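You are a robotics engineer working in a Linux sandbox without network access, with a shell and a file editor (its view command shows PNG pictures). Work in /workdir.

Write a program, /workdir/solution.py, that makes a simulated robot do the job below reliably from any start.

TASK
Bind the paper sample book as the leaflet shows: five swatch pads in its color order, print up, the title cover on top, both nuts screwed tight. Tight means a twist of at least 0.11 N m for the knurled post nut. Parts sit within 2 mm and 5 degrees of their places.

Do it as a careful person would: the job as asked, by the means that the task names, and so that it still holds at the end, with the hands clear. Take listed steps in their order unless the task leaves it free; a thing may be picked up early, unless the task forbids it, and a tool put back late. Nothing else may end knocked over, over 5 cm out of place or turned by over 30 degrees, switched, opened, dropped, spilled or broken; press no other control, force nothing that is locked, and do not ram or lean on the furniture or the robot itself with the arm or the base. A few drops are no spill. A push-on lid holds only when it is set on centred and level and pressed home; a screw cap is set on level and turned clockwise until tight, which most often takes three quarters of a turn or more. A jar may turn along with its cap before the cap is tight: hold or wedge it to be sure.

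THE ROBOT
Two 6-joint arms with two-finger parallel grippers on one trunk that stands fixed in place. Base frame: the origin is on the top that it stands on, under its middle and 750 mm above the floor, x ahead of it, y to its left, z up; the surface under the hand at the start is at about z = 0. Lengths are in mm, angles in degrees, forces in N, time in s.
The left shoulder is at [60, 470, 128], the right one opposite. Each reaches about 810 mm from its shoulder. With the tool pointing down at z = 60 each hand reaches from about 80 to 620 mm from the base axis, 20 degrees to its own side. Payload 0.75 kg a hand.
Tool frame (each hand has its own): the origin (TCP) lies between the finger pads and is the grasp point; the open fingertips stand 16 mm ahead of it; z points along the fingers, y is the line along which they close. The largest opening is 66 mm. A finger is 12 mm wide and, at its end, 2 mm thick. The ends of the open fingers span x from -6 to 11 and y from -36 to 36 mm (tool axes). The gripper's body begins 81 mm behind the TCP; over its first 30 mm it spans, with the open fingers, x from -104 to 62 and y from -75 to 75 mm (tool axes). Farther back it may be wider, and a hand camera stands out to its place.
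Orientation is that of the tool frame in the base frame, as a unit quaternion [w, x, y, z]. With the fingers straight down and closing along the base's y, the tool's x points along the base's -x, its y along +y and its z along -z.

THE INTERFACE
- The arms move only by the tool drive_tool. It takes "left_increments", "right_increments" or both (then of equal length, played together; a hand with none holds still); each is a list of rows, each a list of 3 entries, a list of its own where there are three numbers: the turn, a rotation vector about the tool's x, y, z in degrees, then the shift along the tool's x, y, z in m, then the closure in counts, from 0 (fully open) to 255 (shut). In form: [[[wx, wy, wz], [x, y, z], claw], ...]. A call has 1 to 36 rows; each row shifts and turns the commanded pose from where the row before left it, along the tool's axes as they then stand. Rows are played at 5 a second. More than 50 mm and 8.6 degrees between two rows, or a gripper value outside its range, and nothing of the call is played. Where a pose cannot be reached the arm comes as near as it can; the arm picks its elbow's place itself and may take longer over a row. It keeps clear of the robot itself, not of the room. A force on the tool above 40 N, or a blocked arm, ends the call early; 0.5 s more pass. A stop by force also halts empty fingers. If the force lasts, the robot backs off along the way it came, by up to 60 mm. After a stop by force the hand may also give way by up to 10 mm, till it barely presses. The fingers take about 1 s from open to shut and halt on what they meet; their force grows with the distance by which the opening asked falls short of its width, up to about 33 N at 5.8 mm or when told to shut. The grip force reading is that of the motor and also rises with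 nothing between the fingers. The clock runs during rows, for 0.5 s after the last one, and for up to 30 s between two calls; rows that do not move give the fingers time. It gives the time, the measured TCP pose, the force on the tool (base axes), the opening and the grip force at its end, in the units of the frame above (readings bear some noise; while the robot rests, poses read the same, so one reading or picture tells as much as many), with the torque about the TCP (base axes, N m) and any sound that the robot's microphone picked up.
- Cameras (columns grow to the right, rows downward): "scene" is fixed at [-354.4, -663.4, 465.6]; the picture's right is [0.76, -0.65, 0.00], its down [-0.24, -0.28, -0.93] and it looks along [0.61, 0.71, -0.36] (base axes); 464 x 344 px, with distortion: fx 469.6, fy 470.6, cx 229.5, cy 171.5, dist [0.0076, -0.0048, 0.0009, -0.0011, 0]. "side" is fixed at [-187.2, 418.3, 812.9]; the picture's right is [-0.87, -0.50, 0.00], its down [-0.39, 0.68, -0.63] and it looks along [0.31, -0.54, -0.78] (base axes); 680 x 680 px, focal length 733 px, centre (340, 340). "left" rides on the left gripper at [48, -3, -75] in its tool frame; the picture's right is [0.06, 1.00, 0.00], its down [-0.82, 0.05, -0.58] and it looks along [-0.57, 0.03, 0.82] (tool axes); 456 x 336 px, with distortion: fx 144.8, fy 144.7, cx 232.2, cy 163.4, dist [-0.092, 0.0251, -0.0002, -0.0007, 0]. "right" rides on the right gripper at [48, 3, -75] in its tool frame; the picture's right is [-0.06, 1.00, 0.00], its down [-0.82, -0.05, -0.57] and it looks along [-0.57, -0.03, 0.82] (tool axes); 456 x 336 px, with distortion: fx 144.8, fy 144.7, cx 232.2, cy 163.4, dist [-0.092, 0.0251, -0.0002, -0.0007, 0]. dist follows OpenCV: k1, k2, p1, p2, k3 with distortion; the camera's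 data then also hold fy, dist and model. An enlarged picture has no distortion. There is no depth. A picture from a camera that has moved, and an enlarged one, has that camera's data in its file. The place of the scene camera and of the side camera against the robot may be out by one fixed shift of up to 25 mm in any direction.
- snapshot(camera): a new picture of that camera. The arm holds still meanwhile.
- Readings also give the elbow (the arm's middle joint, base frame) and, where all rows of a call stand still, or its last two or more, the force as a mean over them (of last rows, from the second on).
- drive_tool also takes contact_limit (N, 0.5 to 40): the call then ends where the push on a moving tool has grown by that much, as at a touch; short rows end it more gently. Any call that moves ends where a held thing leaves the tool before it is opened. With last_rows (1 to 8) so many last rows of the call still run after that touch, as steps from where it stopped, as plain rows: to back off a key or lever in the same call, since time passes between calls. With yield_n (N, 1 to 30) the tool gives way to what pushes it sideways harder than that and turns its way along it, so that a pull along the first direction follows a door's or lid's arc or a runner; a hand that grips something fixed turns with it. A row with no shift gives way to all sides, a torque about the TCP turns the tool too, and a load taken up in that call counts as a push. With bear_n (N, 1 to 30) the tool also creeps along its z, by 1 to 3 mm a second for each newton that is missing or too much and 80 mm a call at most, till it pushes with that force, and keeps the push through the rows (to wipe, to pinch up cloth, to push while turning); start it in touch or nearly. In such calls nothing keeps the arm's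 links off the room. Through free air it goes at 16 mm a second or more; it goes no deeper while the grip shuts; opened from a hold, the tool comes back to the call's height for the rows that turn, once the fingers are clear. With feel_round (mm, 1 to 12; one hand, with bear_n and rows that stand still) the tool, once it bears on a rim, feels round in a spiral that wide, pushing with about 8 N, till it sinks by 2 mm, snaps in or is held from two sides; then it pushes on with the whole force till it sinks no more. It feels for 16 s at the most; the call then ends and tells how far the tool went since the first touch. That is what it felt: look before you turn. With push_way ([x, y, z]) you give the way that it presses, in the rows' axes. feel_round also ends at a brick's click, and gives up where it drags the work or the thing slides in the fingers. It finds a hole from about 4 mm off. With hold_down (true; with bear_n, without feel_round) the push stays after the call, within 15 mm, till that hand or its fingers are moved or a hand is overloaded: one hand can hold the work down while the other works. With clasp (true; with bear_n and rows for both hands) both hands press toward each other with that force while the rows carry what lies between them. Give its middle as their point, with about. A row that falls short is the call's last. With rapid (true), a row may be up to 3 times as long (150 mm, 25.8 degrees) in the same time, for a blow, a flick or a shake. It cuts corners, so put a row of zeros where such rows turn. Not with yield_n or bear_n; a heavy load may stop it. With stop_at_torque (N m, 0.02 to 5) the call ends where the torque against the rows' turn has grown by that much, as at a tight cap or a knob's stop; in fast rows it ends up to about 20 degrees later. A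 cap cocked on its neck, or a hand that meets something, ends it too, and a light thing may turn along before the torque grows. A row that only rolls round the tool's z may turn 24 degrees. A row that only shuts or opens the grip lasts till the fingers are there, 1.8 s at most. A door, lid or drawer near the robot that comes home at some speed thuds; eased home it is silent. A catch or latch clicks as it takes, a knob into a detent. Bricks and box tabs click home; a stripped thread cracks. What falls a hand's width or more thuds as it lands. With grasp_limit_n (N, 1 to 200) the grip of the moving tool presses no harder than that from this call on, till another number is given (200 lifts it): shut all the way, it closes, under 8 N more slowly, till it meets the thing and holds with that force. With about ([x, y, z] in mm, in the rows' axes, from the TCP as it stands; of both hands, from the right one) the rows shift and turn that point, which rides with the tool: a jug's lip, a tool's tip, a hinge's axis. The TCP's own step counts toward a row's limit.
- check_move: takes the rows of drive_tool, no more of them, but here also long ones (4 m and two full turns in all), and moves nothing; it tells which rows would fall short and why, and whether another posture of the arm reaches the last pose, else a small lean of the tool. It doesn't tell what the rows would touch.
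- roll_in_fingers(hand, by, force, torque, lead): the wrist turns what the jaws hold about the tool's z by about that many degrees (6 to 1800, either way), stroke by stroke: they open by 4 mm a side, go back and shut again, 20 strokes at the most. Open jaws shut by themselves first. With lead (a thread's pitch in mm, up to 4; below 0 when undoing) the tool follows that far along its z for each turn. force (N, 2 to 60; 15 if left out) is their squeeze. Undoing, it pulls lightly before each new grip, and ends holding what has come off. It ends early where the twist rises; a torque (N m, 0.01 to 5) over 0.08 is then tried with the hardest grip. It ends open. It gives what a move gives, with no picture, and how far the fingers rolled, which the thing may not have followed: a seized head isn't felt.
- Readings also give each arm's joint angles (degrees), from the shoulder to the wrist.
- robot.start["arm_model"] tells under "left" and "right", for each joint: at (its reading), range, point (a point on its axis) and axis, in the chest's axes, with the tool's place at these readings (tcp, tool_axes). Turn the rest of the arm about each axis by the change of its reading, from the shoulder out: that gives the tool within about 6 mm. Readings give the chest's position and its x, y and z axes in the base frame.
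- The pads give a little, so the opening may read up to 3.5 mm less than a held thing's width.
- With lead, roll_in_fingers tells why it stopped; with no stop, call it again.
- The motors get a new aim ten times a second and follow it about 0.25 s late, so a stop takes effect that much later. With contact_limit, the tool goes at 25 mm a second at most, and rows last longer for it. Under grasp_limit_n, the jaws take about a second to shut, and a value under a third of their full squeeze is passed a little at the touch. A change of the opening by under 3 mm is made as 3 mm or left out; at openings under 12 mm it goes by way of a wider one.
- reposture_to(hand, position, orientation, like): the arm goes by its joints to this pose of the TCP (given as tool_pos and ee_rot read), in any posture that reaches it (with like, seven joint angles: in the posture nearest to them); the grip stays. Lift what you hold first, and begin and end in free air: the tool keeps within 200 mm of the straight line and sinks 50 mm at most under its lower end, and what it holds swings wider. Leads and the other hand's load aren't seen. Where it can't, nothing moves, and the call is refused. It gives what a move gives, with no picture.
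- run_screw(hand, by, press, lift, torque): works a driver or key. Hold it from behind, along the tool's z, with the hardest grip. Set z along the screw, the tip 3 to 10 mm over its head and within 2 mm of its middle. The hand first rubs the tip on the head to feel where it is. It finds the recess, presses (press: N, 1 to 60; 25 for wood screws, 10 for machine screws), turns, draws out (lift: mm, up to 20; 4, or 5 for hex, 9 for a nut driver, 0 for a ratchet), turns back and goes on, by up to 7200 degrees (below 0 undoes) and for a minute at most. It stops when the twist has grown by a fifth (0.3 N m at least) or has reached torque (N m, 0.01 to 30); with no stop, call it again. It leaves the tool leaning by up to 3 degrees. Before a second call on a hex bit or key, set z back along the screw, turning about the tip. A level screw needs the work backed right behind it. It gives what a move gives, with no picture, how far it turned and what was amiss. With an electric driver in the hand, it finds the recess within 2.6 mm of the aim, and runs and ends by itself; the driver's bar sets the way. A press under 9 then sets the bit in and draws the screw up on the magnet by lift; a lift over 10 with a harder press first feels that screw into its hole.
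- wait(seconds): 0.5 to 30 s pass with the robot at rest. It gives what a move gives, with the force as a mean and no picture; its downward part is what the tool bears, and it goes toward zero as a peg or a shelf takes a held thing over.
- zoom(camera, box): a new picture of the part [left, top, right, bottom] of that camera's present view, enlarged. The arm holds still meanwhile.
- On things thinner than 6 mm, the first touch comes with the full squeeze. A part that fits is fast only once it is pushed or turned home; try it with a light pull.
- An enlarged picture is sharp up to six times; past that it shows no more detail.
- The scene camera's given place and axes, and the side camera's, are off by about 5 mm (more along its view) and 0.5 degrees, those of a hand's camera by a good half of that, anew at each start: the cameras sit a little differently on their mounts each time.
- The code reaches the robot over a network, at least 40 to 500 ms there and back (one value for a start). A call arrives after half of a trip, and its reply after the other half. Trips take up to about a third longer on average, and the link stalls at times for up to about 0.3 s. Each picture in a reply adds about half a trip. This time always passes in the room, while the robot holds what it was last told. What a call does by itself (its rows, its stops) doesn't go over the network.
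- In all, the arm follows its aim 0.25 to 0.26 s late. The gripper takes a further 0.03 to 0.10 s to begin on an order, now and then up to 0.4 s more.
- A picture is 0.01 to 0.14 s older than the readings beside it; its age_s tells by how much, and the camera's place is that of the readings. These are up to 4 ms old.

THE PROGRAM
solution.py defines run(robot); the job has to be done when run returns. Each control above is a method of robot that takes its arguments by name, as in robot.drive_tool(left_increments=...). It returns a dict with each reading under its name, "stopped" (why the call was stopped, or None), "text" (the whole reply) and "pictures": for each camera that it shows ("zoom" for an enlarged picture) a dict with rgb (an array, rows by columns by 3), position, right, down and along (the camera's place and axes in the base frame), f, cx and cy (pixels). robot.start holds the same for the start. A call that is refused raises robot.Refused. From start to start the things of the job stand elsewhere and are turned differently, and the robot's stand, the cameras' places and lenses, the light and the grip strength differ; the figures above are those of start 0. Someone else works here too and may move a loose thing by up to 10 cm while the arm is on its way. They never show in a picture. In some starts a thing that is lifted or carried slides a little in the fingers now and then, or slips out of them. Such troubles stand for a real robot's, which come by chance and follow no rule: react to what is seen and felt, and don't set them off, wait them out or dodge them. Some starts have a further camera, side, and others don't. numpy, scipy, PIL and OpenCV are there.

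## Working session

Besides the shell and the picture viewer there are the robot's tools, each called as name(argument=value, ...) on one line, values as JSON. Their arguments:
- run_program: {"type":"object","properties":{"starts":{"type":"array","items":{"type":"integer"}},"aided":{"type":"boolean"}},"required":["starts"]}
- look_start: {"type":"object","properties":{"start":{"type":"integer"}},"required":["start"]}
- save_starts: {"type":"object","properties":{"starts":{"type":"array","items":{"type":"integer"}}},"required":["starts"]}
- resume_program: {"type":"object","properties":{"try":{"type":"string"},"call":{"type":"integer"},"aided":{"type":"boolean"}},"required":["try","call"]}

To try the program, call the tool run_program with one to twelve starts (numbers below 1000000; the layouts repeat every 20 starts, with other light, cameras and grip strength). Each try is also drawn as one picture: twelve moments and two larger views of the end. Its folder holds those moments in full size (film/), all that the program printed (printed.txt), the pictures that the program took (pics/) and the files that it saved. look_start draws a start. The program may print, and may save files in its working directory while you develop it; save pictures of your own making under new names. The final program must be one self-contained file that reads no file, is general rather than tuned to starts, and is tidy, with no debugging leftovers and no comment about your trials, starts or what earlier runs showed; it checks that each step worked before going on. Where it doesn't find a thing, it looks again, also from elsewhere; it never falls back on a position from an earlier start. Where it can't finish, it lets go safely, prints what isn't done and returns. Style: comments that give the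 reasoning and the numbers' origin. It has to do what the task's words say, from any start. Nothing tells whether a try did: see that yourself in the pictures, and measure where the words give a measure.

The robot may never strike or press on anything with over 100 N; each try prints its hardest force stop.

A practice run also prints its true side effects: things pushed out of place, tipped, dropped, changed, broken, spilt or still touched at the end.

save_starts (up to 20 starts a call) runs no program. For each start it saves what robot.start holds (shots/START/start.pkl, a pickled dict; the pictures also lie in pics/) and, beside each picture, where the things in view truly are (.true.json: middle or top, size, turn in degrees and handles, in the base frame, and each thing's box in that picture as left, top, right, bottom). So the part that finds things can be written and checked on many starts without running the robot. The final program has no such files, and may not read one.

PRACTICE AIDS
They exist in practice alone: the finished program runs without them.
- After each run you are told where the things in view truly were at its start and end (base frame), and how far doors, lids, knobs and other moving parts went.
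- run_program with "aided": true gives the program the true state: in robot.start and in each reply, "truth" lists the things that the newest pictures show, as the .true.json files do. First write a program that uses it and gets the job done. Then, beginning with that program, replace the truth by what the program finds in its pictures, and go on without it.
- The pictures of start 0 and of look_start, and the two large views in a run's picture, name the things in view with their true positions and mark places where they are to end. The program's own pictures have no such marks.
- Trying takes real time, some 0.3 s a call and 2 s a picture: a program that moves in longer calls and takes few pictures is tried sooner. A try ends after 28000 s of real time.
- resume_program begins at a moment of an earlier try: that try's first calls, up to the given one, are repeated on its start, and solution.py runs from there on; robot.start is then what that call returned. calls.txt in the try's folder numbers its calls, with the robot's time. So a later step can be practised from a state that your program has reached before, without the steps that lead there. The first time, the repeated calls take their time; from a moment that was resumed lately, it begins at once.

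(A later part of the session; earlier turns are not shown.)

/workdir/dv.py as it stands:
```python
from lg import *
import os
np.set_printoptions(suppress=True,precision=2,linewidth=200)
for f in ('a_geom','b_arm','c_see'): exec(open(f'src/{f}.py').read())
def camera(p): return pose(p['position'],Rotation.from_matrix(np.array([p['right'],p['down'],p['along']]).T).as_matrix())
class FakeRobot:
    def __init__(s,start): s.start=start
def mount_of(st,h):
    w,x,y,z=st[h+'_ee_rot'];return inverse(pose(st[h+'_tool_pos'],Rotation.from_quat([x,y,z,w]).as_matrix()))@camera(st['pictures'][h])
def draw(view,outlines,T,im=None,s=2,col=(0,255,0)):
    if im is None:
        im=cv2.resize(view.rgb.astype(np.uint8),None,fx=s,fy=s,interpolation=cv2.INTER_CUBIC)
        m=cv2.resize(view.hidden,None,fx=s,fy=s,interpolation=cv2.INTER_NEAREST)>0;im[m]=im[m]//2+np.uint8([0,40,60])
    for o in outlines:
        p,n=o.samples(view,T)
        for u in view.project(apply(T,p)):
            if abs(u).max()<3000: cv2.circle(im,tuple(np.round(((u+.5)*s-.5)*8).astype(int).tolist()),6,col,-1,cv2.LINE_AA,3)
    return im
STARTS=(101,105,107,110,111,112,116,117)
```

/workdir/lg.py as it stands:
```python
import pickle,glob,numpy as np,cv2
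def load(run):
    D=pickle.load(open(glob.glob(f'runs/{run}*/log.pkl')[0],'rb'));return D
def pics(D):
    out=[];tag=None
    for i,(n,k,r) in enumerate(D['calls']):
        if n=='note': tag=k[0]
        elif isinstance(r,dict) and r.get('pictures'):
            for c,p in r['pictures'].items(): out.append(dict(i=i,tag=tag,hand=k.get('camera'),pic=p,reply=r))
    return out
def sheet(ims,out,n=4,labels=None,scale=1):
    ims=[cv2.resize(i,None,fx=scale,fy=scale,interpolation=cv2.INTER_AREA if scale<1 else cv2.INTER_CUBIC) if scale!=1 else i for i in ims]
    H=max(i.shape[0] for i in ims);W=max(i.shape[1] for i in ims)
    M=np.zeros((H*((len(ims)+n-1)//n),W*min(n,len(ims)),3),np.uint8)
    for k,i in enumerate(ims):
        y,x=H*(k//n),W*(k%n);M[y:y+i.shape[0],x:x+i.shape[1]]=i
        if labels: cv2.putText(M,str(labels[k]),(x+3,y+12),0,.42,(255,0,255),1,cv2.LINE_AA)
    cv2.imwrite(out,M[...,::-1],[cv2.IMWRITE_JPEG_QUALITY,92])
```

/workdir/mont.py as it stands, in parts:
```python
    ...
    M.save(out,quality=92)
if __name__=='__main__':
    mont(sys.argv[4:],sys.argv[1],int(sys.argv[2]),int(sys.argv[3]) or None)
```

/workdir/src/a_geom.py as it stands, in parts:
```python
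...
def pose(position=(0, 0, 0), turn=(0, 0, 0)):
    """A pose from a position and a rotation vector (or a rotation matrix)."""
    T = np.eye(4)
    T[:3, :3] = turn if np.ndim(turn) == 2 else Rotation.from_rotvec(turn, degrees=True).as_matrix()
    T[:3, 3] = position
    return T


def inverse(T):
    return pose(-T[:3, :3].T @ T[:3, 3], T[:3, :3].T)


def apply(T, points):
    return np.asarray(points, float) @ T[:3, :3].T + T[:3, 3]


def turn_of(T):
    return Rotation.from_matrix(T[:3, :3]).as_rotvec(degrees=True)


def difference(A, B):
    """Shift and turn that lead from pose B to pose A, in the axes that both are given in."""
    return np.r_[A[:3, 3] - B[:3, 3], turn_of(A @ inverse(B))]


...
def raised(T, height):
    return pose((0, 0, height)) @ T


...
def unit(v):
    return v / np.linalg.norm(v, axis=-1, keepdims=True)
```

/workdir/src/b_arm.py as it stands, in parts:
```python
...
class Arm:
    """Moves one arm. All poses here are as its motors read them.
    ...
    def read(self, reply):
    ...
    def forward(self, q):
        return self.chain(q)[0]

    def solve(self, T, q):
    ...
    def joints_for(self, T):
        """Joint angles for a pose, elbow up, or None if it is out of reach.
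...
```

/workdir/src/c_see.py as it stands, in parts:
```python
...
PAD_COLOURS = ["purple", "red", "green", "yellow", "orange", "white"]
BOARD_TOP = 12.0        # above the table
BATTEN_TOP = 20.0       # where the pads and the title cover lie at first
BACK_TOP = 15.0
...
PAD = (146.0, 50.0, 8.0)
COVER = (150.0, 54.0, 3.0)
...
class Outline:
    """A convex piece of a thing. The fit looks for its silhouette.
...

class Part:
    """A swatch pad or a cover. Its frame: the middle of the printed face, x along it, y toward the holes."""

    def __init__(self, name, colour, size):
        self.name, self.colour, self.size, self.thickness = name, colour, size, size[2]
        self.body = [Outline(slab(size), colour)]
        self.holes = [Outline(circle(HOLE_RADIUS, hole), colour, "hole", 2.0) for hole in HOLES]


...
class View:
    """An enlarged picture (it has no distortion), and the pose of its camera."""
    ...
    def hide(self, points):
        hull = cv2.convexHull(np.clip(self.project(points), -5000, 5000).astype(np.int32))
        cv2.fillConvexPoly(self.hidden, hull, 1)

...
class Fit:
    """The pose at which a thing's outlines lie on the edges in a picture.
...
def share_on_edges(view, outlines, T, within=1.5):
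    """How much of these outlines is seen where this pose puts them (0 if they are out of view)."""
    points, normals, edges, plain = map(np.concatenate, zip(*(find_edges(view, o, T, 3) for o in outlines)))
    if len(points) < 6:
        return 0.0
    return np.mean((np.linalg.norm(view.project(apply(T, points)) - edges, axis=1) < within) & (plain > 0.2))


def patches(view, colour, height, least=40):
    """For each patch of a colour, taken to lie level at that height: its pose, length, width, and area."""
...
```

View /workdir/v/t1.jpg

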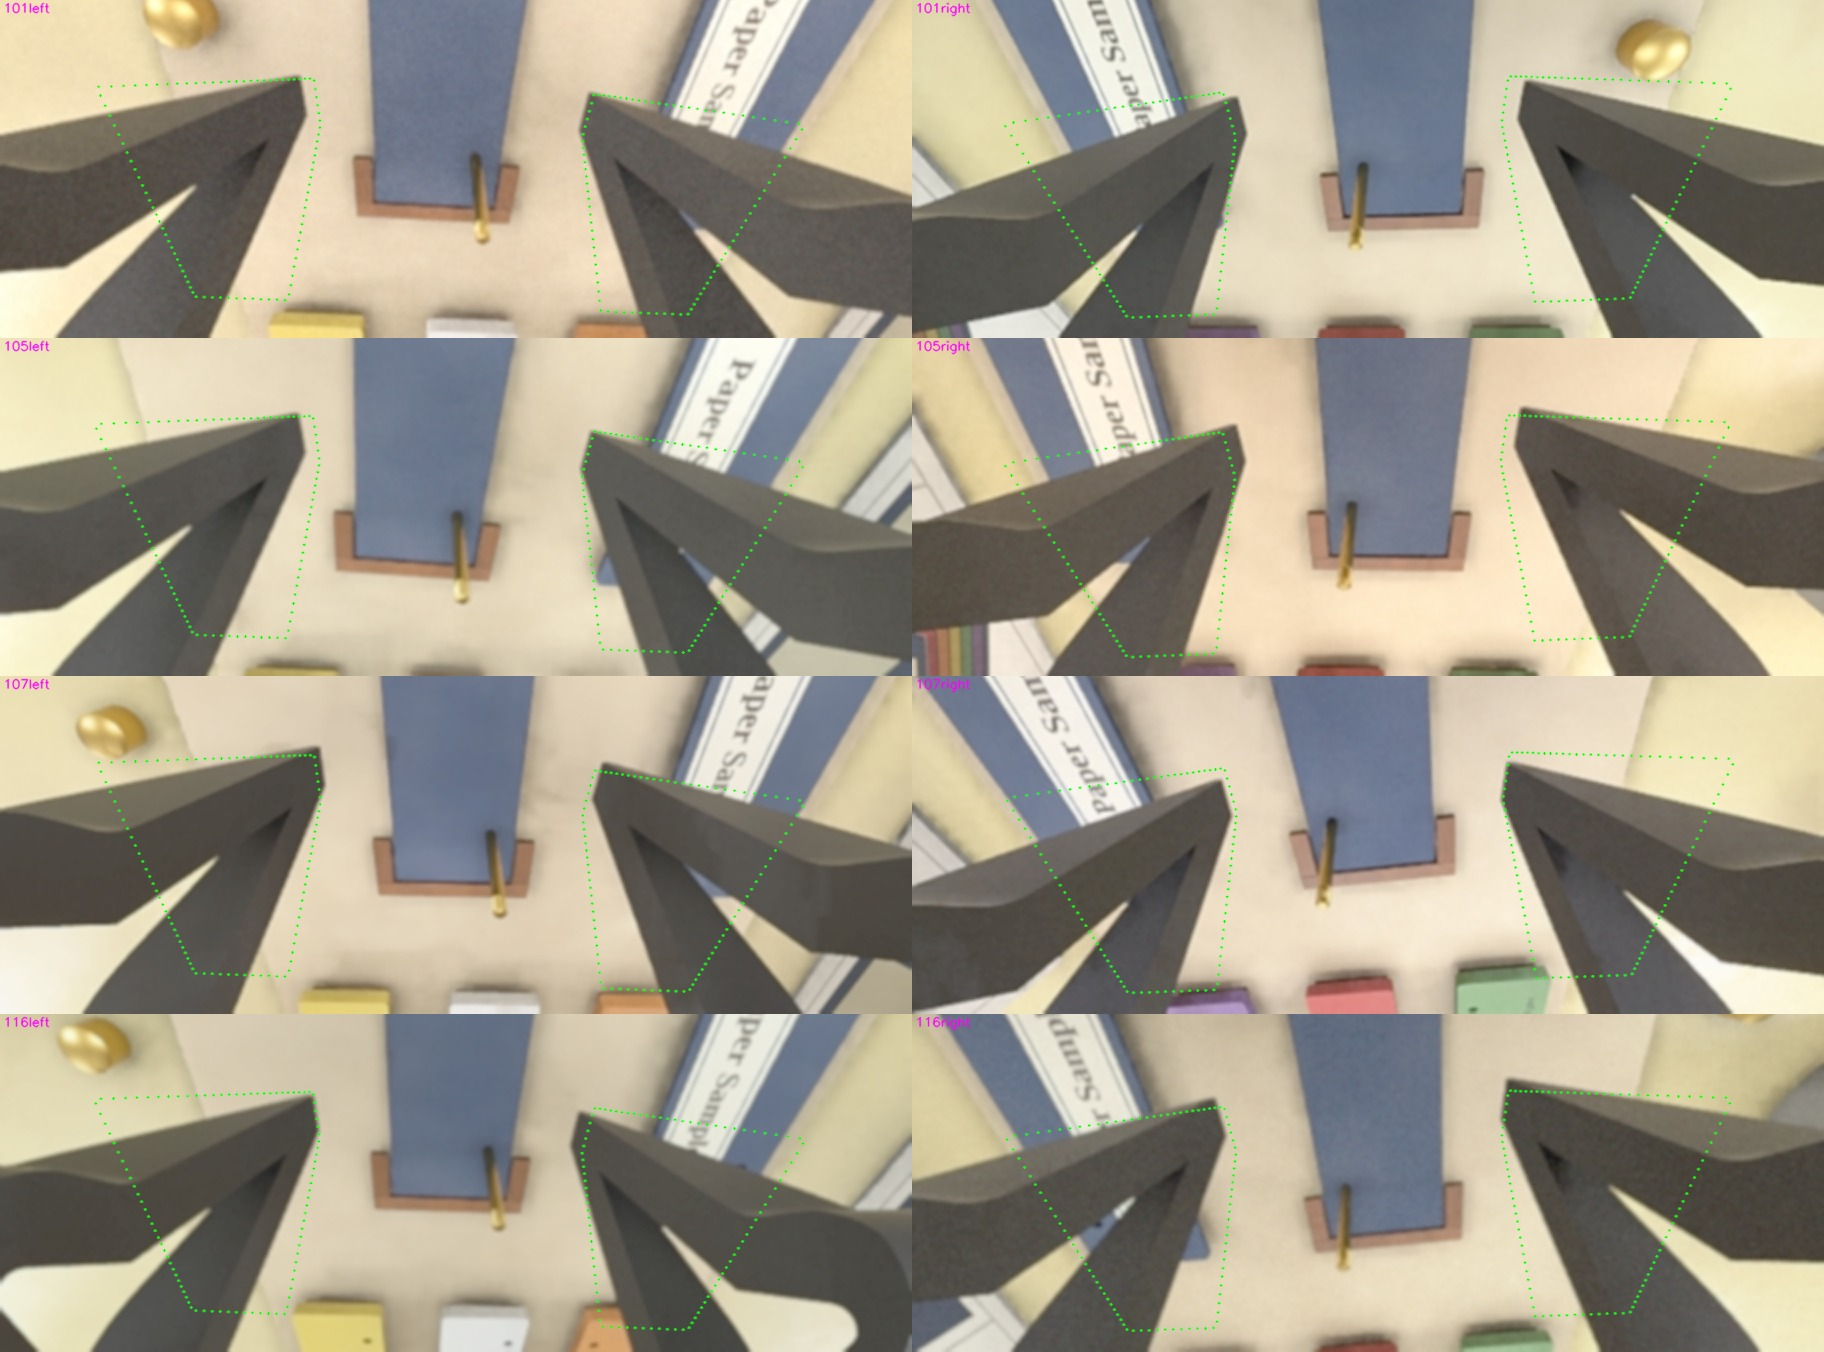

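```bash
cd /workdir && cat > f2.py <<'E'
from dv import *
rows=[]
for s in STARTS:
    D=load('008_start%d'%s)
    for h in('left','right'):
        M=mount_of(D['start'],h)
        PP=[p for p in pics(D) if p['hand']==h and p['tag'] in('stack','green','yellow','red','white','purple','orange','cover')]
        g=np.max([cv2.GaussianBlur(p['pic']['rgb'].astype(np.float32),(0,0),.6).max(2) for p in PP],0)
        v=View(PP[0]['pic'],M)
        G=cv2.resize(g,None,fx=4,fy=4,interpolation=cv2.INTER_CUBIC)
        thr=(np.median(g[250:300,:40])+np.median(g))/2
        cs=sorted(cv2.findContours((G<thr).astype(np.uint8),cv2.RETR_EXTERNAL,cv2.CHAIN_APPROX_NONE)[0],key=cv2.contourArea)[-2:]
        cs=sorted([(c[:,0]+.5)/4-.5 for c in cs],key=lambda c:c[:,0].mean());out=[]
        for sg,c in zip((-1,1),cs):
            c1=c[np.argmin(c[:,1]+sg*c[:,0]*.5)];c2=c[np.argmin(sg*c[:,0]-.0*c[:,1])]
            d=c-c1
            top=(sg*d[:,0]>8)&(sg*d[:,0]<90)&(d[:,1]<5+.4*sg*d[:,0])
            tip=(d[:,1]>3)&(c[:,1]<c2[1]-3)&(abs(d[:,0])<8)&(sg*d[:,0]<1)
            e=c-c2;inner=(e[:,1]>8)&(e[:,1]<80)&(sg*e[:,0]<.6*e[:,1]+3)
            L=[]
            for m in(top,tip,inner):
                a=cv2.fitLine(c[m].astype(np.float32),cv2.DIST_WELSCH,1,.01,.01).ravel();L.append(np.cross([a[2],a[3],1],[a[2]+a[0],a[3]+a[1],1]))
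            c1=np.cross(L[0],L[1]);c1=c1[:2]/c1[2];c2=np.cross(L[1],L[2]);c2=c2[:2]/c2[2]
            d0=unit(np.array([L[0][1],-L[0][0]]));d0*=np.sign(d0[0]*sg);d2=unit(np.array([L[2][1],-L[2][0]]));d2*=np.sign(d2[1])
            U=np.array([c1,c2,c1+90*d0,c2+80*d2]);r=np.c_[(U-v.centre)/v.f,np.ones(4)]@M[:3,:3].T
            o_=M[:3,3];P1=o_+r[0]*(16-o_[2])/r[0,2];P2=o_+r[1]*(16-o_[2])/r[1,2]
            P4=o_+r[3]*(P2[1]-o_[1])/r[3,1]; P3=o_+r[2]*(-14-o_[2])/r[2,2]
            out.append(np.r_[P1[:2],P2[:2],P3[:2]-P1[:2],(P4-P2)[[0,2]]])
        a=np.array(out);rows.append(a);print(s,h[0],M[:3,3],a[0,:4],a[1,:4],(a[1,1]-a[0,1]).round(1))
rows=np.array(rows);print(rows.mean(0));print(rows.std(0));print(rows[0::2].mean(0));print(rows[1::2].mean(0))
E
python3 f2.py
```

```text
101 l [ 48.15  -2.6  -75.14] [ 10.61 -35.99   0.46 -35.96] [10.56 31.66  0.2  31.63] 67.7
101 r [ 47.24   2.77 -73.68] [  8.97 -29.82  -1.03 -29.88] [ 8.96 36.87 -1.13 36.65] 66.7
105 l [ 48.    -2.55 -74.95] [ 10.57 -36.14   0.39 -36.  ] [10.47 32.22 -0.29 32.11] 68.4
105 r [ 47.24   2.8  -73.84] [ 11.81 -29.3    1.97 -29.39] [11.86 35.76  2.07 35.63] 65.1
107 l [ 48.    -2.6  -75.15] [ 12.37 -31.42   2.47 -31.3 ] [12.5  34.17  2.59 34.23] 65.6
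107 r [ 46.89   2.66 -73.86] [  7.45 -34.34  -2.78 -34.36] [ 7.98 32.66 -2.24 32.57] 67.0
110 l [ 47.95  -2.29 -75.25] [ 12.14 -34.18   2.24 -34.02] [12.28 32.32  2.41 32.23] 66.5
110 r [ 47.04   2.76 -73.76] [ 10.36 -37.09   0.55 -37.23] [10.24 29.92  0.3  29.78] 67.0
111 l [ 48.1   -2.74 -75.14] [  7.61 -30.19  -2.46 -30.14] [ 7.54 34.25 -1.97 33.88] 64.4
111 r [ 47.29   2.86 -73.87] [  6.35 -35.36  -2.59 -35.34] [ 7.06 31.36 -3.06 31.24] 66.7
112 l [ 48.1   -2.7  -75.04] [  7.03 -34.92  -3.35 -34.84] [ 6.74 33.03 -3.85 32.95] 68.0
112 r [ 47.14   3.01 -73.96] [ 10.22 -29.73   0.39 -29.84] [10.25 34.62  0.48 34.52] 64.3
116 l [ 47.85  -2.4  -74.94] [  9.3  -33.01  -0.09 -33.01] [ 9.25 29.51 -0.14 29.54] 62.5
116 r [ 47.14   2.91 -73.94] [ 12.33 -34.45   2.51 -34.37] [12.96 32.27  3.04 32.25] 66.7
117 l [ 47.85  -2.49 -75.15] [  8.06 -34.31  -1.69 -34.14] [ 8.14 31.04 -1.95 31.21] 65.4
117 r [ 47.09   3.16 -73.66] [  8.5  -30.92  -1.47 -30.94] [ 8.57 34.14 -1.31 34.01] 65.1
[[  9.61 -33.2   -0.28 -33.17   4.3  -19.72  -7.24 -41.68]
 [  9.71  32.86  -0.3   32.78   4.06  19.97  -6.98 -41.93]]
[[1.92 2.5  1.91 2.48 0.6  0.88 0.64 0.66]
 [1.93 1.95 2.01 1.9  0.49 1.26 0.51 0.61]]
[[  9.71 -33.77  -0.25 -33.68   4.06 -19.63  -6.8  -42.05]
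 [  9.68  32.28  -0.37  32.22   3.8   20.95  -7.3  -42.33]]
[[  9.5  -32.63  -0.31 -32.67   4.54 -19.81  -7.68 -41.31]
 [  9.73  33.45  -0.23  33.33   4.32  18.99  -6.66 -41.54]]
```

```bash
cd /workdir && python3 - <<'E'
s=open('src/c_see.py').read()
s=s.replace('''class Part:
''','''def fingers(opening):
    """The fingers' ends in the tool frame: the tip's two corners, and the edges that run back from them."""
    corners = np.array([[9.7, 0, 16], [-0.3, 0, 16], [16.4, 31.8, -32], [-11.7, 0, -51], [0, 50, -55]])
    return [Outline((corners + [0, opening / 2, 0]) * [1, side, 1], "black", spacing=3.0) for side in (-1, 1)]


class Part:
''')
open('src/c_see.py','w').write(s)
E
cat > t3.py <<'E'
from dv import *
import json
def truth(s):
    T={}
    for f in glob.glob(f'shots/{s%20}/pics/*.true.json'):
        for t in json.load(open(f))['things']: T.setdefault(t['name'],t)
    return T
def calibrate(D,h):
    M=mount_of(D['start'],h);R=[]
    for p in pics(D):
        if p['hand']==h and p['tag'] in('stack','green','yellow','red','white','purple','orange','cover'):
            f=Fit(View(p['pic'],M),fingers(66),np.eye(4),[3,3,3,.01,.01,.01],(16,10,6,3,2.5));R.append(np.r_[f.T[:3,3],f.share])
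    R=np.array(R);return M,inverse(pose(np.median(R,0)[:3]))@M,R
if __name__=='__main__':
  out=[];ims=[]
  for s in STARTS:
    D=load('008_start%d'%s);TR=truth(s)
    for h in('left','right'):
        M,M2,R=calibrate(D,h);print(s,h,np.median(R,0),R.std(0))
        for p in pics(D):
            if p['hand']!=h or p['tag'] not in PAD_COLOURS+['cover']: continue
            tool=camera(p['pic'])@inverse(M);v=View(p['pic'],tool@M2)
            for o in fingers(62): v.hide(apply(tool,o.corners+[2,0,2]))
            part=Part('c','navy',COVER) if p['tag']=='cover' else Part('p',p['tag'],PAD)
            t=TR['title cover' if p['tag']=='cover' else p['tag']+' swatch pad']
            Tt=pose((*t['centre'][:2],t['foot_top_z'][1]),(0,0,t['yaw']))
            g=min(patches(v,part.colour,Tt[2,3],1500),key=lambda a:np.linalg.norm(a[0][:2,3]-Tt[:2,3]))[0]
            if abs(turn_of(inverse(Tt)@g)[2])>90: g=g@pose(turn=(0,0,180))
            f=Fit(v,part.body,g,[15,15,15,5,5,10]);f2=Fit(v,part.body+part.holes,f.T,[3,3,3,3,3,3],(4,2.5,2.5))
            true_tool=Tt@inverse(f2.T)@tool
            e=difference(true_tool,tool);out.append((s,h,p['tag'],tool,true_tool))
            print('   %-7s'%p['tag'],e,'%.2f %.2f %.2f'%(f2.share,share_on_edges(v,part.holes,f2.T),share_on_edges(v,part.holes,f2.T@pose(turn=(0,0,180)))))
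            if s in(105,116): ims.append(draw(v,part.body+part.holes,f2.T)[:,200:700])
  sheet(ims[:8],'v/t1.jpg',4);pickle.dump(out,open('err.pkl','wb'))
E
python3 t3.py
```

```text
101 left [ 1.71 -2.22 -1.25  0.97] [0.01 0.01 0.02 0.04]
   purple  [ 0.71 -1.17 -0.79  0.19 -0.05  1.02] 1.00 1.00 0.17
   red     [ 0.88 -0.17 -0.76  0.12 -0.09  1.05] 1.00 1.00 0.39
   green   [ 0.56 -0.27 -1.01 -0.13 -0.49  0.99] 0.99 1.00 0.28
   cover   [ 0.58 -0.9  -0.8   0.21 -0.2   1.34] 1.00 1.00 0.00
101 right [-0.63  3.28 -0.04  0.98] [0.   0.01 0.02 0.01]
   yellow  [ 6.39 -2.43 -0.82 -2.05 -1.73  0.51] 1.00 1.00 0.25
   orange  [ 3.1  -1.1  -1.18 -2.85 -1.22 -0.  ] 0.99 1.00 0.15
   white   [ 3.78 -2.5  -1.29 -2.31 -2.04  0.27] 1.00 1.00 0.54
105 left [ 1.83 -2.18 -2.1   0.97] [0.01 0.02 0.05 0.01]
   purple  [ 3.47  2.63 -2.13  1.96 -0.46  2.5 ] 1.00 1.00 0.17
   red     [ 4.79  3.56 -2.34  1.84 -0.65  2.45] 1.00 1.00 0.44
   green   [ 5.89  3.64 -2.57  1.54 -1.42  2.4 ] 0.99 1.00 0.28
105 right [1.46 3.   2.58 0.96] [0.01 0.01 0.04 0.01]
   yellow  [ 4.03 -4.39 -1.3  -1.58 -0.79  2.91] 1.00 1.00 0.29
   orange  [ 1.76 -2.49 -1.33 -1.68  0.05  2.84] 1.00 1.00 0.21
   white   [ 2.27 -3.71 -1.83 -1.67 -0.71  2.87] 1.00 1.00 0.44
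   cover   [ 2.42 -2.78 -1.77 -1.81 -1.02  2.44] 0.99 1.00 0.00
107 left [2.41 1.37 1.07 0.86] [0.04 0.02 0.04 0.02]
   purple  [-0.28  1.27 -0.41 -0.29  0.53 -2.04] 1.00 1.00 0.21
   red     [ 0.16  1.27 -0.36 -0.11  1.05 -2.  ] 1.00 1.00 0.39
   green   [ 0.02  1.45 -0.69  0.05  0.59 -2.  ] 1.00 1.00 0.32
107 right [-1.69 -0.4  -0.8   0.97] [0.02 0.01 0.06 0.04]
   yellow  [-1.95  4.96  0.61  1.84 -0.41 -3.89] 1.00 1.00 0.31
   orange  [-0.58  3.82  0.54  1.51 -0.86 -3.88] 1.00 1.00 0.17
   white   [-0.34  4.27  0.75  1.68 -0.31 -3.94] 1.00 1.00 0.40
   cover   [-2.12  4.96  1.21  1.84 -0.25 -3.75] 1.00 1.00 0.00
110 left [ 2.72 -0.81  0.43  0.96] [0.01 0.01 0.06 0.01]
   purple  [-1.04  2.72  1.35 -1.92  2.73 -4.52] 1.00 1.00 0.18
   red     [-0.75  4.7   1.69 -1.26  3.29 -4.43] 1.00 1.00 0.46
   green   [-1.53  5.87  1.96 -0.61  2.4  -4.37] 1.00 1.00 0.30
110 right [ 1.01 -3.45 -1.05  0.74] [0.03 0.02 0.09 0.01]
   yellow  [ 1.83  3.86  0.04  0.23 -2.37  0.01] 1.00 1.00 0.23
   orange  [ 1.21  2.7  -0.22 -0.92 -2.01 -0.07] 0.99 1.00 0.14
   white   [ 2.26  2.55 -0.55 -0.36 -1.87 -0.08] 0.99 1.00 0.38
   cover   [-0.47  5.36 -0.71 -0.12 -2.45 -0.79] 1.00 1.00 0.00
111 left [-3.35  1.9   2.87  0.9 ] [0.01 0.01 0.02 0.02]
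   purple  [-0.25  5.91  0.5  -0.31  3.05  0.75] 0.86 1.00 0.19
   red     [ 0.5   8.64 -0.11  0.23  3.31  0.88] 1.00 1.00 0.42
   green   [ 0.73 10.3  -0.43  0.99  2.53  0.91] 1.00 1.00 0.32
111 right [-2.31 -1.79 -0.7   0.94] [0.04 0.03 0.12 0.1 ]
   yellow  [-5.13  4.75  0.03  2.57  1.56 -2.86] 0.98 0.93 0.37
   orange  [-2.08  3.46  0.45  2.92 -0.2  -2.93] 1.00 1.00 0.16
   white   [-2.99  4.02  0.07  2.9   0.53 -2.95] 0.98 1.00 0.38
   cover   [-3.25  4.17  1.22  2.74  0.56 -2.21] 0.81 0.76 0.00
112 left [-1.83 -1.22 -2.37  0.98] [0.01 0.01 0.08 0.06]
   purple  [ 0.13 -2.18  0.46 -0.48  0.69  3.95] 1.00 1.00 0.21
   red     [-0.19 -1.42  0.89 -0.6   0.7   3.95] 1.00 1.00 0.43
   green   [-0.91 -2.08  0.99 -0.4   0.62  3.96] 1.00 1.00 0.29
   cover   [-0.8  -0.27  0.99 -0.43  0.84  3.82] 1.00 1.00 0.00
112 right [-0.42  2.42  3.12  0.98] [0.01 0.   0.02 0.01]
   yellow  [-0.39  1.58  0.85  0.27  0.29 -0.49] 1.00 1.00 0.29
   orange  [ 0.39  1.34  0.06 -0.05  0.58 -0.57] 1.00 1.00 0.14
   white   [-0.23  1.22  0.4   0.19  0.28 -0.51] 1.00 1.00 0.43
116 left [-2.71 -1.72  4.9   0.94] [0.02 0.01 0.04 0.03]
   purple  [-1.03 -4.15  0.75 -2.05 -1.19 -0.47] 1.00 1.00 0.21
   red     [-1.76 -5.15  1.08 -2.32 -0.93 -0.5 ] 1.00 1.00 0.46
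   green   [-3.55 -6.01  0.8  -2.59 -0.68 -0.5 ] 1.00 1.00 0.32
116 right [ 3.27 -0.57  0.89  0.88] [0.38 0.02 2.17 0.15]
   yellow  [ 1.86 -7.38 -0.34 -0.93  2.15 -2.89] 1.00 1.00 0.26
   orange  [ 0.06 -4.3  -0.12 -0.38  2.34 -2.85] 1.00 1.00 0.17
   white   [ 0.72 -5.91 -0.74 -0.47  2.26 -2.92] 1.00 1.00 0.46
   cover   [ 2.53 -7.    1.57 -1.1   2.23 -2.6 ] 1.00 1.00 0.00
117 left [-2.1  -1.5   0.82  0.98] [0.01 0.01 0.03 0.01]
   purple  [-1.1  -3.96  1.5  -2.13  0.99  3.29] 1.00 1.00 0.17
   red     [-2.07 -3.59  2.56 -1.99  1.52  3.34] 1.00 1.00 0.46
   green   [-3.7  -4.02  3.04 -1.91  1.61  3.38] 0.99 1.00 0.36
117 right [-1.9   1.73  2.03  0.99] [0.01 0.01 0.02 0.01]
   yellow  [-10.45   6.75   2.76   4.07   3.54  -4.07] 1.00 1.00 0.23
   orange  [-4.23  5.63  1.98  4.93  1.97 -4.05] 1.00 1.00 0.17
   white   [-6.71  6.62  2.45  4.76  2.59 -4.04] 1.00 1.00 0.37
   cover   [-6.69  4.19  4.02  4.53  3.79 -2.69] 1.00 1.00 0.00
```

View /workdir/v/t1.jpg

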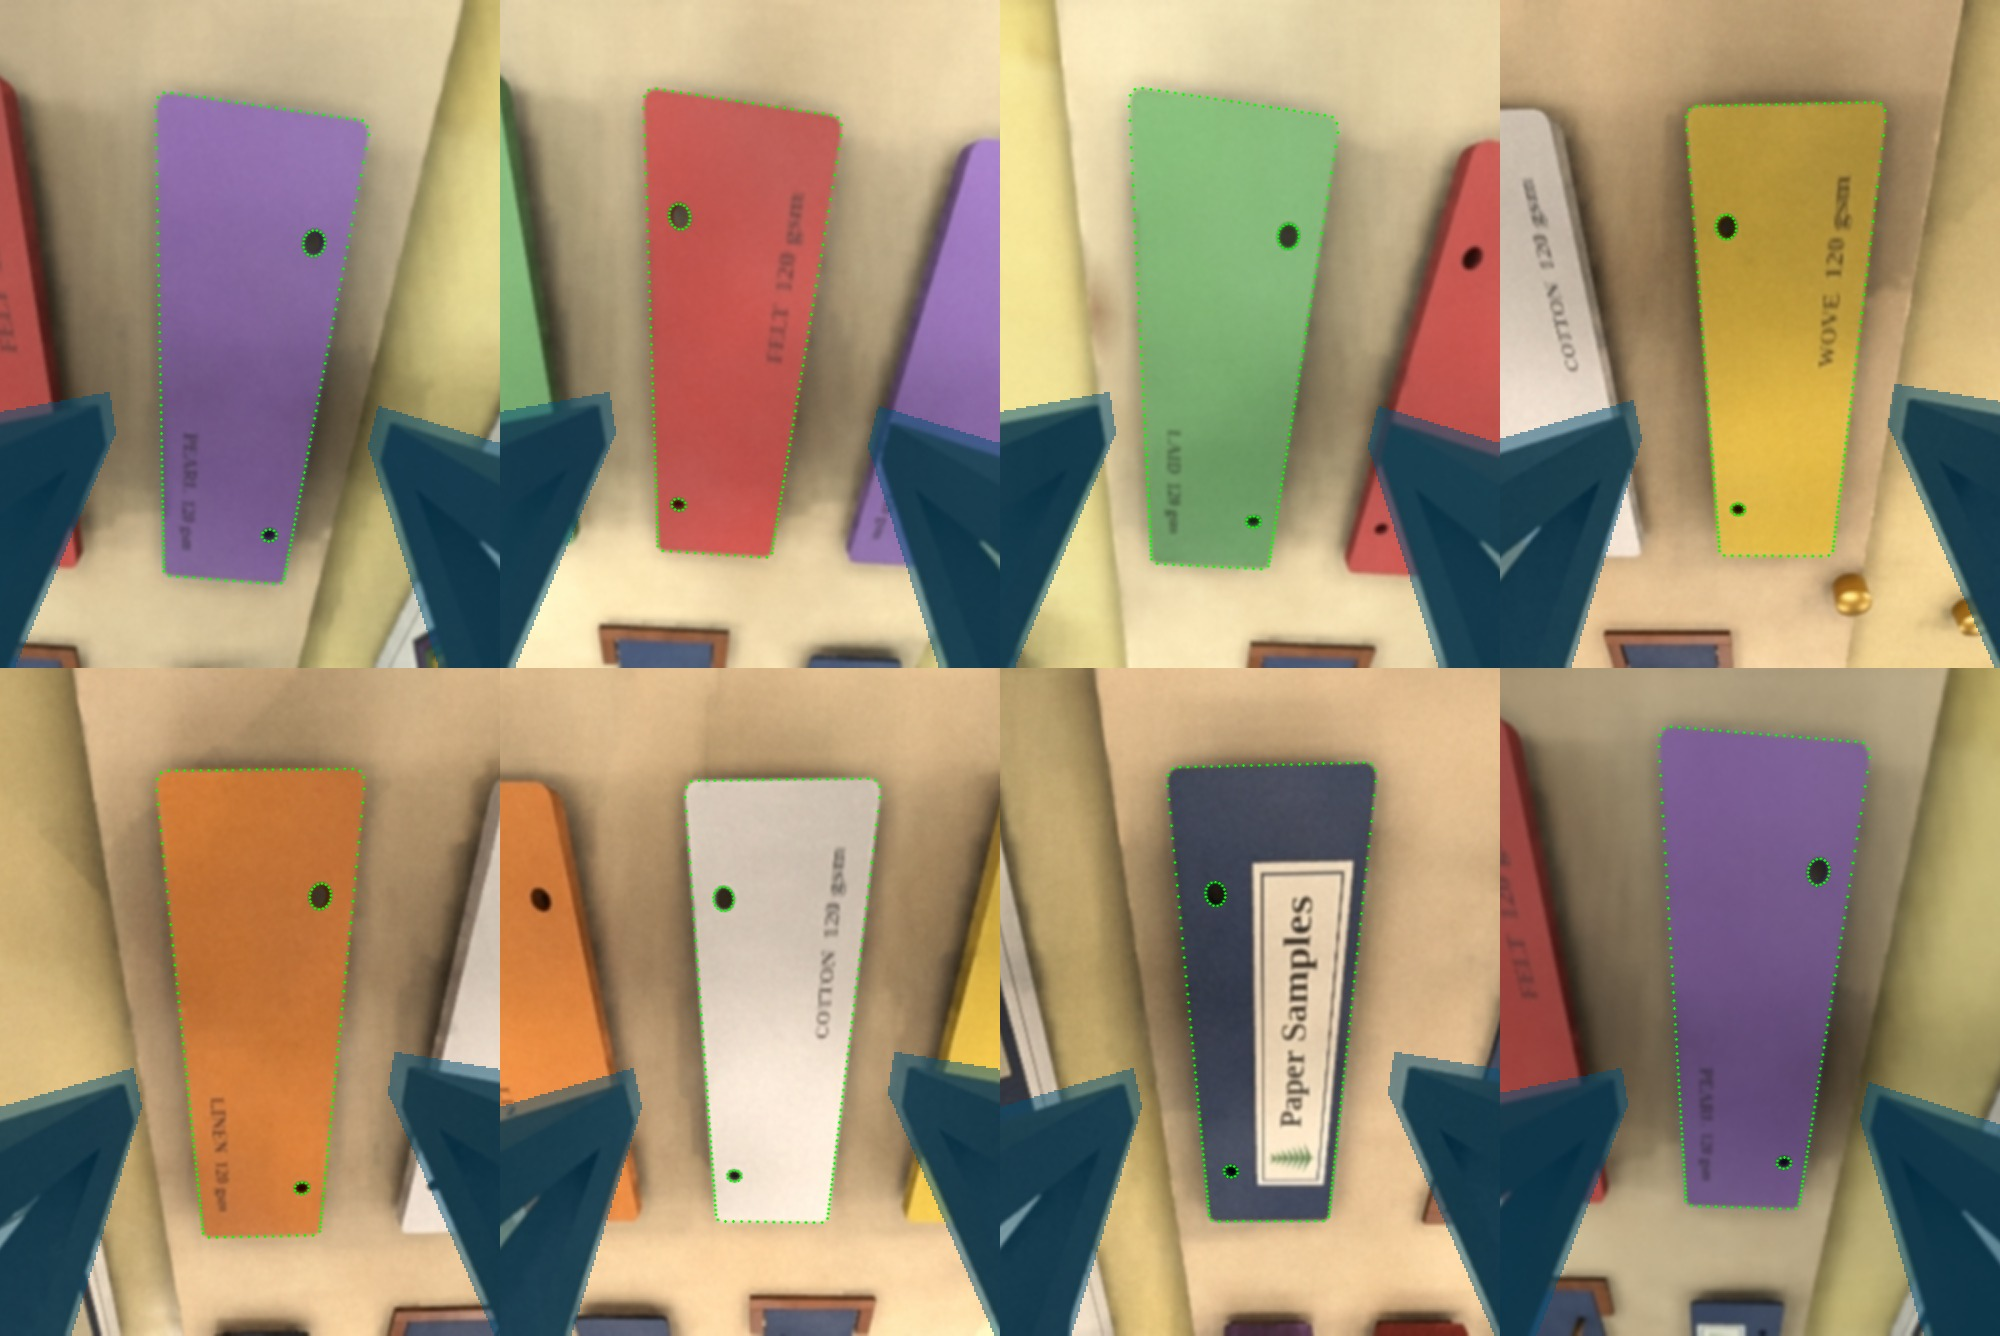

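```bash
cd /workdir && cat > t4.py <<'E'
from dv import *
out=pickle.load(open('err.pkl','rb'))
for s in STARTS:
    D=load('008_start%d'%s)
    for h in('left','right'):
        a=Arm(FakeRobot(D['start']),h)
        O=[o for o in out if o[0]==s and o[1]==h]
        print(s,h)
        for o in O:
            q=a.joints_for(o[3]);
            if q is None: q=a.solve(o[3],a.q)
            print('   %-7s'%o[2],a.solve(o[4],q)-q,' q',q.round(0))
E
python3 t4.py
```

```text
101 left
   purple  [ 0.16  0.32 -0.29 -0.18  0.04  1.26]  q [ 36.  11. 104.   0.  66. -51.]
   red     [ 0.01  0.21 -0.09 -0.19 -0.09  1.15]  q [ 46.  -0. 117.   0.  62. -41.]
   green   [ 0.2  -0.03  0.26 -0.43 -0.58  1.39]  q [ 59.  -9. 128.  -0.  61. -28.]
   cover   [ 0.11  0.44 -0.66 -0.29  0.28  1.45]  q [ 54.  46.  45.  -0.  89. -32.]
101 right
   yellow  [ 0.43  0.82 -0.72 -2.9   0.69  1.32]  q [ 56.  -3. 122.  -0.  62. -36.]
   orange  [ 1.02  0.89 -1.08 -3.16  1.02  2.12]  q [ 37.  18.  93.   0.  70. -56.]
   white   [ 0.99  0.41 -0.2  -3.41  0.1   2.17]  q [ 45.   6. 110.  -0.  64. -47.]
105 left
   purple  [ 0.18  0.95 -0.86 -1.73  1.09  3.41]  q [ 47.  11. 105.   0.  66. -40.]
   red     [-0.11  0.88 -0.58 -1.68  0.96  3.06]  q [ 58.   1. 115.  -0.  64. -29.]
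   green   [-0.08  0.64 -0.14 -2.03  0.61  3.28]  q [ 72.  -4. 122.  -0.  62. -14.]
105 right
   yellow  [-0.13  0.44 -0.09 -1.68  0.58 -2.25]  q [ 60. -17. 135.  -0.  61. -33.]
   orange  [ 0.28  0.72 -0.66 -1.53  0.97 -1.87]  q [ 36.   6. 111.   0.  64. -57.]
   white   [ 0.3   0.4  -0.03 -1.88  0.29 -1.69]  q [ 45.  -7. 125.   0.  61. -48.]
   cover   [ 0.32  0.59 -0.67 -1.86  1.04 -1.82]  q [ 58.  35.  65.   0.  80. -35.]
107 left
   purple  [-0.36 -0.02  0.12  0.57  0.12 -2.62]  q [ 42.  16.  96.   0.  68. -46.]
   red     [-0.63  0.24 -0.23  0.98  0.6  -3.04]  q [ 51.   6. 109.   0.  64. -35.]
   green   [-0.45  0.03  0.12  0.6   0.17 -2.72]  q [ 64.  -1. 119.  -0.  62. -23.]
107 right
   yellow  [ 0.39 -0.71  0.58  0.98 -1.59  3.79]  q [ 50. -12. 131.   0.  62. -44.]
   orange  [ 0.1  -0.72  0.95  0.9  -1.8   3.6 ]  q [ 32.  13. 100.   0.  67. -61.]
   white   [-0.   -0.47  0.45  1.18 -1.35  3.37]  q [ 39.  -0. 118.   1.  62. -54.]
   cover   [ 0.19 -0.9   1.42  0.84 -2.2   3.84]  q [ 53.  42.  53.   0.  85. -40.]
110 left
   purple  [-1.83 -0.15  0.    3.43  0.89 -7.77]  q [ 47.  10. 105.   0.  66. -40.]
   red     [-2.42 -0.37  0.16  3.9   1.16 -8.55]  q [ 58.   1. 115.  -0.  63. -29.]
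   green   [-1.75 -1.11  0.86  2.88  0.53 -7.48]  q [ 73.  -4. 123.  -0.  61. -14.]
110 right
   yellow  [ 1.76 -0.07  0.11 -2.29 -1.33  2.85]  q [ 60. -18. 135.  -0.  62. -33.]
   orange  [ 1.32 -0.17  0.28 -2.17 -1.15  2.4 ]  q [ 36.   6. 111.   0.  64. -57.]
   white   [ 1.13  0.02  0.13 -1.85 -1.17  2.1 ]  q [ 45.  -7. 124.   0.  62. -48.]
   cover   [ 1.2   0.09  0.01 -2.23 -1.24  2.37]  q [ 58.  35.  65.   0.  80. -35.]
111 left
   purple  [-1.83  0.35 -0.53  2.56  2.12 -2.11]  q [ 47.  11. 104.   0.  66. -41.]
   red     [-2.48  0.02  0.05  2.92  1.99 -2.86]  q [ 58.   1. 116.  -0.  63. -29.]
   green   [-2.16 -0.56  0.75  2.31  1.59 -2.3 ]  q [ 72.  -4. 122.  -0.  62. -15.]
111 right
   yellow  [-0.55 -0.71  0.67  3.01 -1.4   0.85]  q [ 60. -18. 136.  -0.  61. -34.]
   orange  [-0.61 -1.11  1.43  2.56 -2.23  1.08]  q [ 37.   7. 111.   0.  64. -57.]
   white   [-0.65 -0.95  1.08  2.74 -1.83  0.98]  q [ 45.  -7. 125.   0.  62. -48.]
   cover   [-0.18 -1.26  2.01  1.94 -2.8   1.65]  q [ 58.  35.  65.   0.  80. -36.]
112 left
   purple  [-0.2   0.34 -0.57  0.94  0.47  3.37]  q [ 36.  11. 103.   0.  66. -51.]
   red     [-0.34  0.1  -0.3   0.99  0.24  3.18]  q [ 46.  -1. 117.   0.  63. -41.]
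   green   [-0.15  0.12 -0.34  0.84  0.19  3.42]  q [ 59.  -9. 127.  -0.  61. -28.]
   cover   [-0.26  0.04 -0.25  0.97  0.31  3.56]  q [ 54.  47.  43.   0.  91. -33.]
112 right
   yellow  [-0.03  0.07 -0.27  0.45  0.13  0.24]  q [ 56.  -4. 122.   0.  62. -37.]
   orange  [-0.04  0.49 -0.77  0.34  0.76  0.42]  q [ 38.  18.  93.   0.  69. -56.]
   white   [-0.02  0.13 -0.25  0.36  0.19  0.34]  q [ 45.   5. 110.   0.  64. -48.]
116 left
   purple  [ 0.26 -1.02  1.3   0.6  -2.58 -0.49]  q [ 47.  11. 104.   0.  66. -40.]
   red     [ 0.46 -0.96  1.    0.48 -2.51 -0.26]  q [ 58.   1. 115.  -0.  63. -29.]
   green   [ 0.91 -0.87  0.87  0.1  -2.66  0.38]  q [ 72.  -4. 123.  -1.  62. -14.]
116 right
   yellow  [-2.52  0.29 -0.15  1.51  1.78 -0.31]  q [ 60. -17. 135.  -0.  62. -33.]
   orange  [-1.2   0.86 -1.06  1.21  2.31  1.15]  q [ 36.   7. 110.   0.  64. -57.]
   white   [-1.8   0.62 -0.5   1.41  1.81  0.48]  q [ 46.  -7. 125.   0.  62. -47.]
   cover   [-1.17  0.59 -1.3   1.31  2.82  1.27]  q [ 58.  35.  65.   0.  80. -35.]
117 left
   purple  [-0.61 -0.3   0.15  2.42 -0.75  1.64]  q [ 47.  11. 104.   0.  66. -41.]
   red     [-0.72 -0.44  0.05  2.57 -0.53  1.47]  q [ 58.   1. 116.   0.  63. -29.]
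   green   [-0.46 -0.64  0.1   2.37 -0.81  1.8 ]  q [ 73.  -4. 123.  -1.  61. -14.]
117 right
   yellow  [-1.29 -1.39  0.8   5.85 -1.03  0.  ]  q [ 59. -17. 135.  -0.  61. -34.]
   orange  [-1.78 -0.98  1.05  5.81 -1.3  -0.4 ]  q [ 36.   6. 111.   0.  64. -57.]
   white   [-1.68 -1.23  0.99  5.91 -1.24 -0.42]  q [ 45.  -7. 125.  -0.  62. -47.]
   cover   [-1.3  -1.62  2.25  5.75 -2.38  0.27]  q [ 58.  35.  65.   0.  81. -35.]
```

```bash
cd /workdir && cat > t4.py <<'E'
from dv import *
out=pickle.load(open('err.pkl','rb'))
G={}
for s in STARTS:
    D=load('008_start%d'%s)
    for h in('left','right'):
        a=Arm(FakeRobot(D['start']),h)
        O=[o for o in out if o[0]==s and o[1]==h]
        G[s,h]=(a,[(a.solve(o[3],a.joints_for(raised(o[3],0)) if a.joints_for(o[3]) is not None else a.q),o[3],o[4]) for o in O])
W=np.array([1,1,1,2,2,2])
def test(name,model,n,prior):
    R=[];X=[]
    for k,(a,O) in G.items():
        def f(x): return np.concatenate([difference(t,model(a,q,x))*W for q,T,t in O]+[x/prior*.3])
        r=least_squares(f,np.zeros(n));R.append(r.fun[:-n].reshape(-1,6)/W);X.append(r.x)
    R=np.vstack(R);print(name,'rms',np.sqrt((R**2).mean(0)),'\n    x sd',np.std(X,0),'mean',np.mean(X,0));return np.array(X)
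test('joints',lambda a,q,x:a.forward(q+x),6,np.full(6,3.))
test('tool',lambda a,q,x:a.forward(q)@pose(x[:3],x[3:]),6,np.full(6,5.))
X=test('joints+toolshift',lambda a,q,x:a.forward(q+x[:6])@pose(x[6:]),9,np.full(9,3.))
X=test('joints+toolturn',lambda a,q,x:a.forward(q+x[:6])@pose(turn=x[6:]),9,np.full(9,3.));print(X)
X=test('joints+tool',lambda a,q,x:a.forward(q+x[:6])@pose(x[6:9],x[9:]),12,np.full(12,3.))
X=test('joints+baseshift',lambda a,q,x:pose(x[6:])@a.forward(q+x[:6]),9,np.full(9,3.))
E
python3 t4.py
```

```text
joints rms [0.67 1.08 0.67 0.15 0.28 0.07] 
    x sd [0.91 0.51 0.49 2.23 1.2  2.83] mean [-0.33 -0.09  0.1   0.74 -0.1   0.34]
tool rms [0.99 0.85 0.42 0.27 0.35 0.23] 
    x sd [4.24 2.74 1.32 1.58 1.82 2.6 ] mean [-0.11  0.12 -0.22  0.36 -0.49  0.38]
joints+toolshift rms [0.24 0.26 0.23 0.1  0.22 0.07] 
    x sd [0.64 0.24 0.32 2.23 1.36 2.61 2.03 4.62 2.07] mean [-0.12 -0.06  0.15  0.78 -0.2   0.53  0.78  0.72 -0.49]
joints+toolturn rms [0.46 0.93 0.31 0.2  0.22 0.1 ] 
    x sd [0.74 0.25 0.37 2.3  0.76 1.32 1.08 0.6  1.36] mean [-0.04 -0.02  0.01  0.16  0.04  0.43  0.06 -0.45  0.35]
[[ 0.2   0.    0.17 -0.46 -0.5   0.74  0.32  0.09 -0.72]
 [ 1.69  0.13  0.18 -4.87 -0.55  1.77 -1.75 -0.41  1.71]
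 [ 0.69  0.35  0.12 -3.11 -0.01  2.34  1.35  0.17 -2.18]
 [ 0.5   0.13  0.17 -2.25  0.02 -0.62 -0.72  0.08 -0.78]
 [-0.31 -0.07  0.2   0.39 -0.01 -1.23  0.39  0.03  1.25]
 [ 0.04 -0.18  0.1   1.19 -0.78  1.69  0.66 -0.36  1.77]
 [-1.07  0.01 -0.34  1.66  1.84 -3.05  0.84 -1.64  3.2 ]
 [ 0.9   0.03  0.06 -1.37 -1.13  0.75  0.56  0.35  0.92]
 [-1.13 -0.56  0.71  0.77  0.95 -0.3   1.82 -0.16  0.33]
 [-0.49 -0.36  0.42  2.59 -0.88  0.57  0.69 -0.66  0.62]
 [-0.17  0.16 -0.41  0.76  0.34  1.75  0.12 -0.11 -1.75]
 [ 0.11  0.27 -0.45  0.08  0.39  0.29 -0.17 -0.25  0.31]
 [ 0.16 -0.01 -0.17  1.06 -0.72 -0.49 -1.21 -1.15  0.33]
 [-0.29 -0.3   0.35 -0.94  0.67  1.48 -2.43 -0.47  1.39]
 [-0.34  0.3  -0.86  1.92  0.73  1.07 -0.1  -1.31 -1.07]
 [-1.19 -0.3  -0.05  5.16  0.26  0.16  0.53 -1.47  0.32]]
joints+tool rms [0.22 0.21 0.21 0.07 0.2  0.04] 
    x sd [0.58 0.32 0.4  1.99 1.25 1.22 2.19 4.68 1.42 0.46 0.46 1.28] mean [ 0.08  0.03 -0.08  0.28  0.06  0.47  0.86  1.11  0.09 -0.09 -0.39  0.28]
joints+baseshift rms [0.23 0.27 0.24 0.1  0.22 0.07] 
    x sd [0.64 0.24 0.32 2.23 1.34 2.61 4.52 2.25 1.99] mean [-0.12 -0.05  0.15  0.78 -0.21  0.53  1.14  0.29  0.43]
```

```bash
cd /workdir && python3 - <<'E'
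import pickle,numpy as np
st=pickle.load(open('shots/0/start.pkl','rb'))
print(st.keys()); print(st['arm_model']['left']['range'])
from lg import *
D=load('008_start105')
for n,k,r in D['calls'][:6]:
    print(n,{a:(b if not isinstance(b,list) else len(b)) for a,b in k.items()} if n!='note' else k)
print(D['calls'][0][2]['text'])
p=pics(D)[1]; print({k:v for k,v in p['pic'].items() if k!='rgb'}); print(p['reply']['text'])
E
cat runs/008_start105/printed.txt | tail -5; tail -5 runs/008_start105/calls.txt
```

```text
dict_keys(['stopped', 'text', 'clock', 'left_tool_pos', 'left_ee_rot', 'left_wrist_force', 'left_moment', 'left_gripper_width', 'left_grip_force', 'left_joint angles', 'left_elbow', 'right_tool_pos', 'right_ee_rot', 'right_wrist_force', 'right_moment', 'right_gripper_width', 'right_grip_force', 'right_joint angles', 'right_elbow', 'chest position', 'chest axes', 'pictures', 'arm_model'])
[[-175.0, 175.0], [-104.0, 70.0], [0.0, 0.0], [2.0, 178.0], [-175.0, 175.0], [-105.0, 126.0], [-175.0, 175.0]]
drive_tool {'left_increments': 18}
drive_tool {'right_increments': 18}
note ('outer',)
snapshot {'camera': 'left'}
drive_tool {'left_increments': 8}
note ('purple',)
clock: 4.2
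left_tool_pos: [269.7, 221.4, 231.6]
left_ee_rot: [0.003, 0.708, 0.706, -0.001]
left_wrist_force: [3.0, -4.2, 2.9]
left_moment: [0.11, 0.07, 0.04]
left_gripper_width: 66.0
left_grip_force: 0.0
left_joint angles: [49.8, -6.7, 0.0, 97.0, 0.0, 89.3, -40.4]
left_elbow: [75.1, 452.0, 432.8]
right_tool_pos: [327.7, -134.3, 221.1]
right_ee_rot: [-0.004, -0.001, 1.0, -0.005]
right_wrist_force: [-3.5, -5.5, -3.9]
right_moment: [0.2, -0.08, 0.01]
right_gripper_width: 66.0
right_grip_force: 0.0
right_joint angles: [51.4, 14.5, 0.0, 72.3, 0.1, 94.1, 51.3]
right_elbow: [143.0, -366.0, 404.0]
left joints allow a turn about the tool's z of: [130.0, -210.0]
chest position: [-0.2, -0.1, 128.1]
chest axes: [[1.0, 0.0, 0.0], [0.0, 1.0, 0.0], [0.0, 0.0, 1.0]]
{'position': array([316.6, 237.6, 159.2]), 'right': array([ 0.9936,  0.1127, -0.0109]), 'down': array([ 0.0992, -0.8203,  0.5632]), 'along': array([ 0.0545, -0.5607, -0.8262]), 'f': 205.4, 'cx': 226.8, 'cy': 252.5, 'age_s': 0.106}
1.42 times; it has an f, cx and cy of its own
53 80.1 s drive_tool
54 83.9 s drive_tool
55 84.0 s zoom
56 84.1 s zoom
57 88.0 s drive_tool
```

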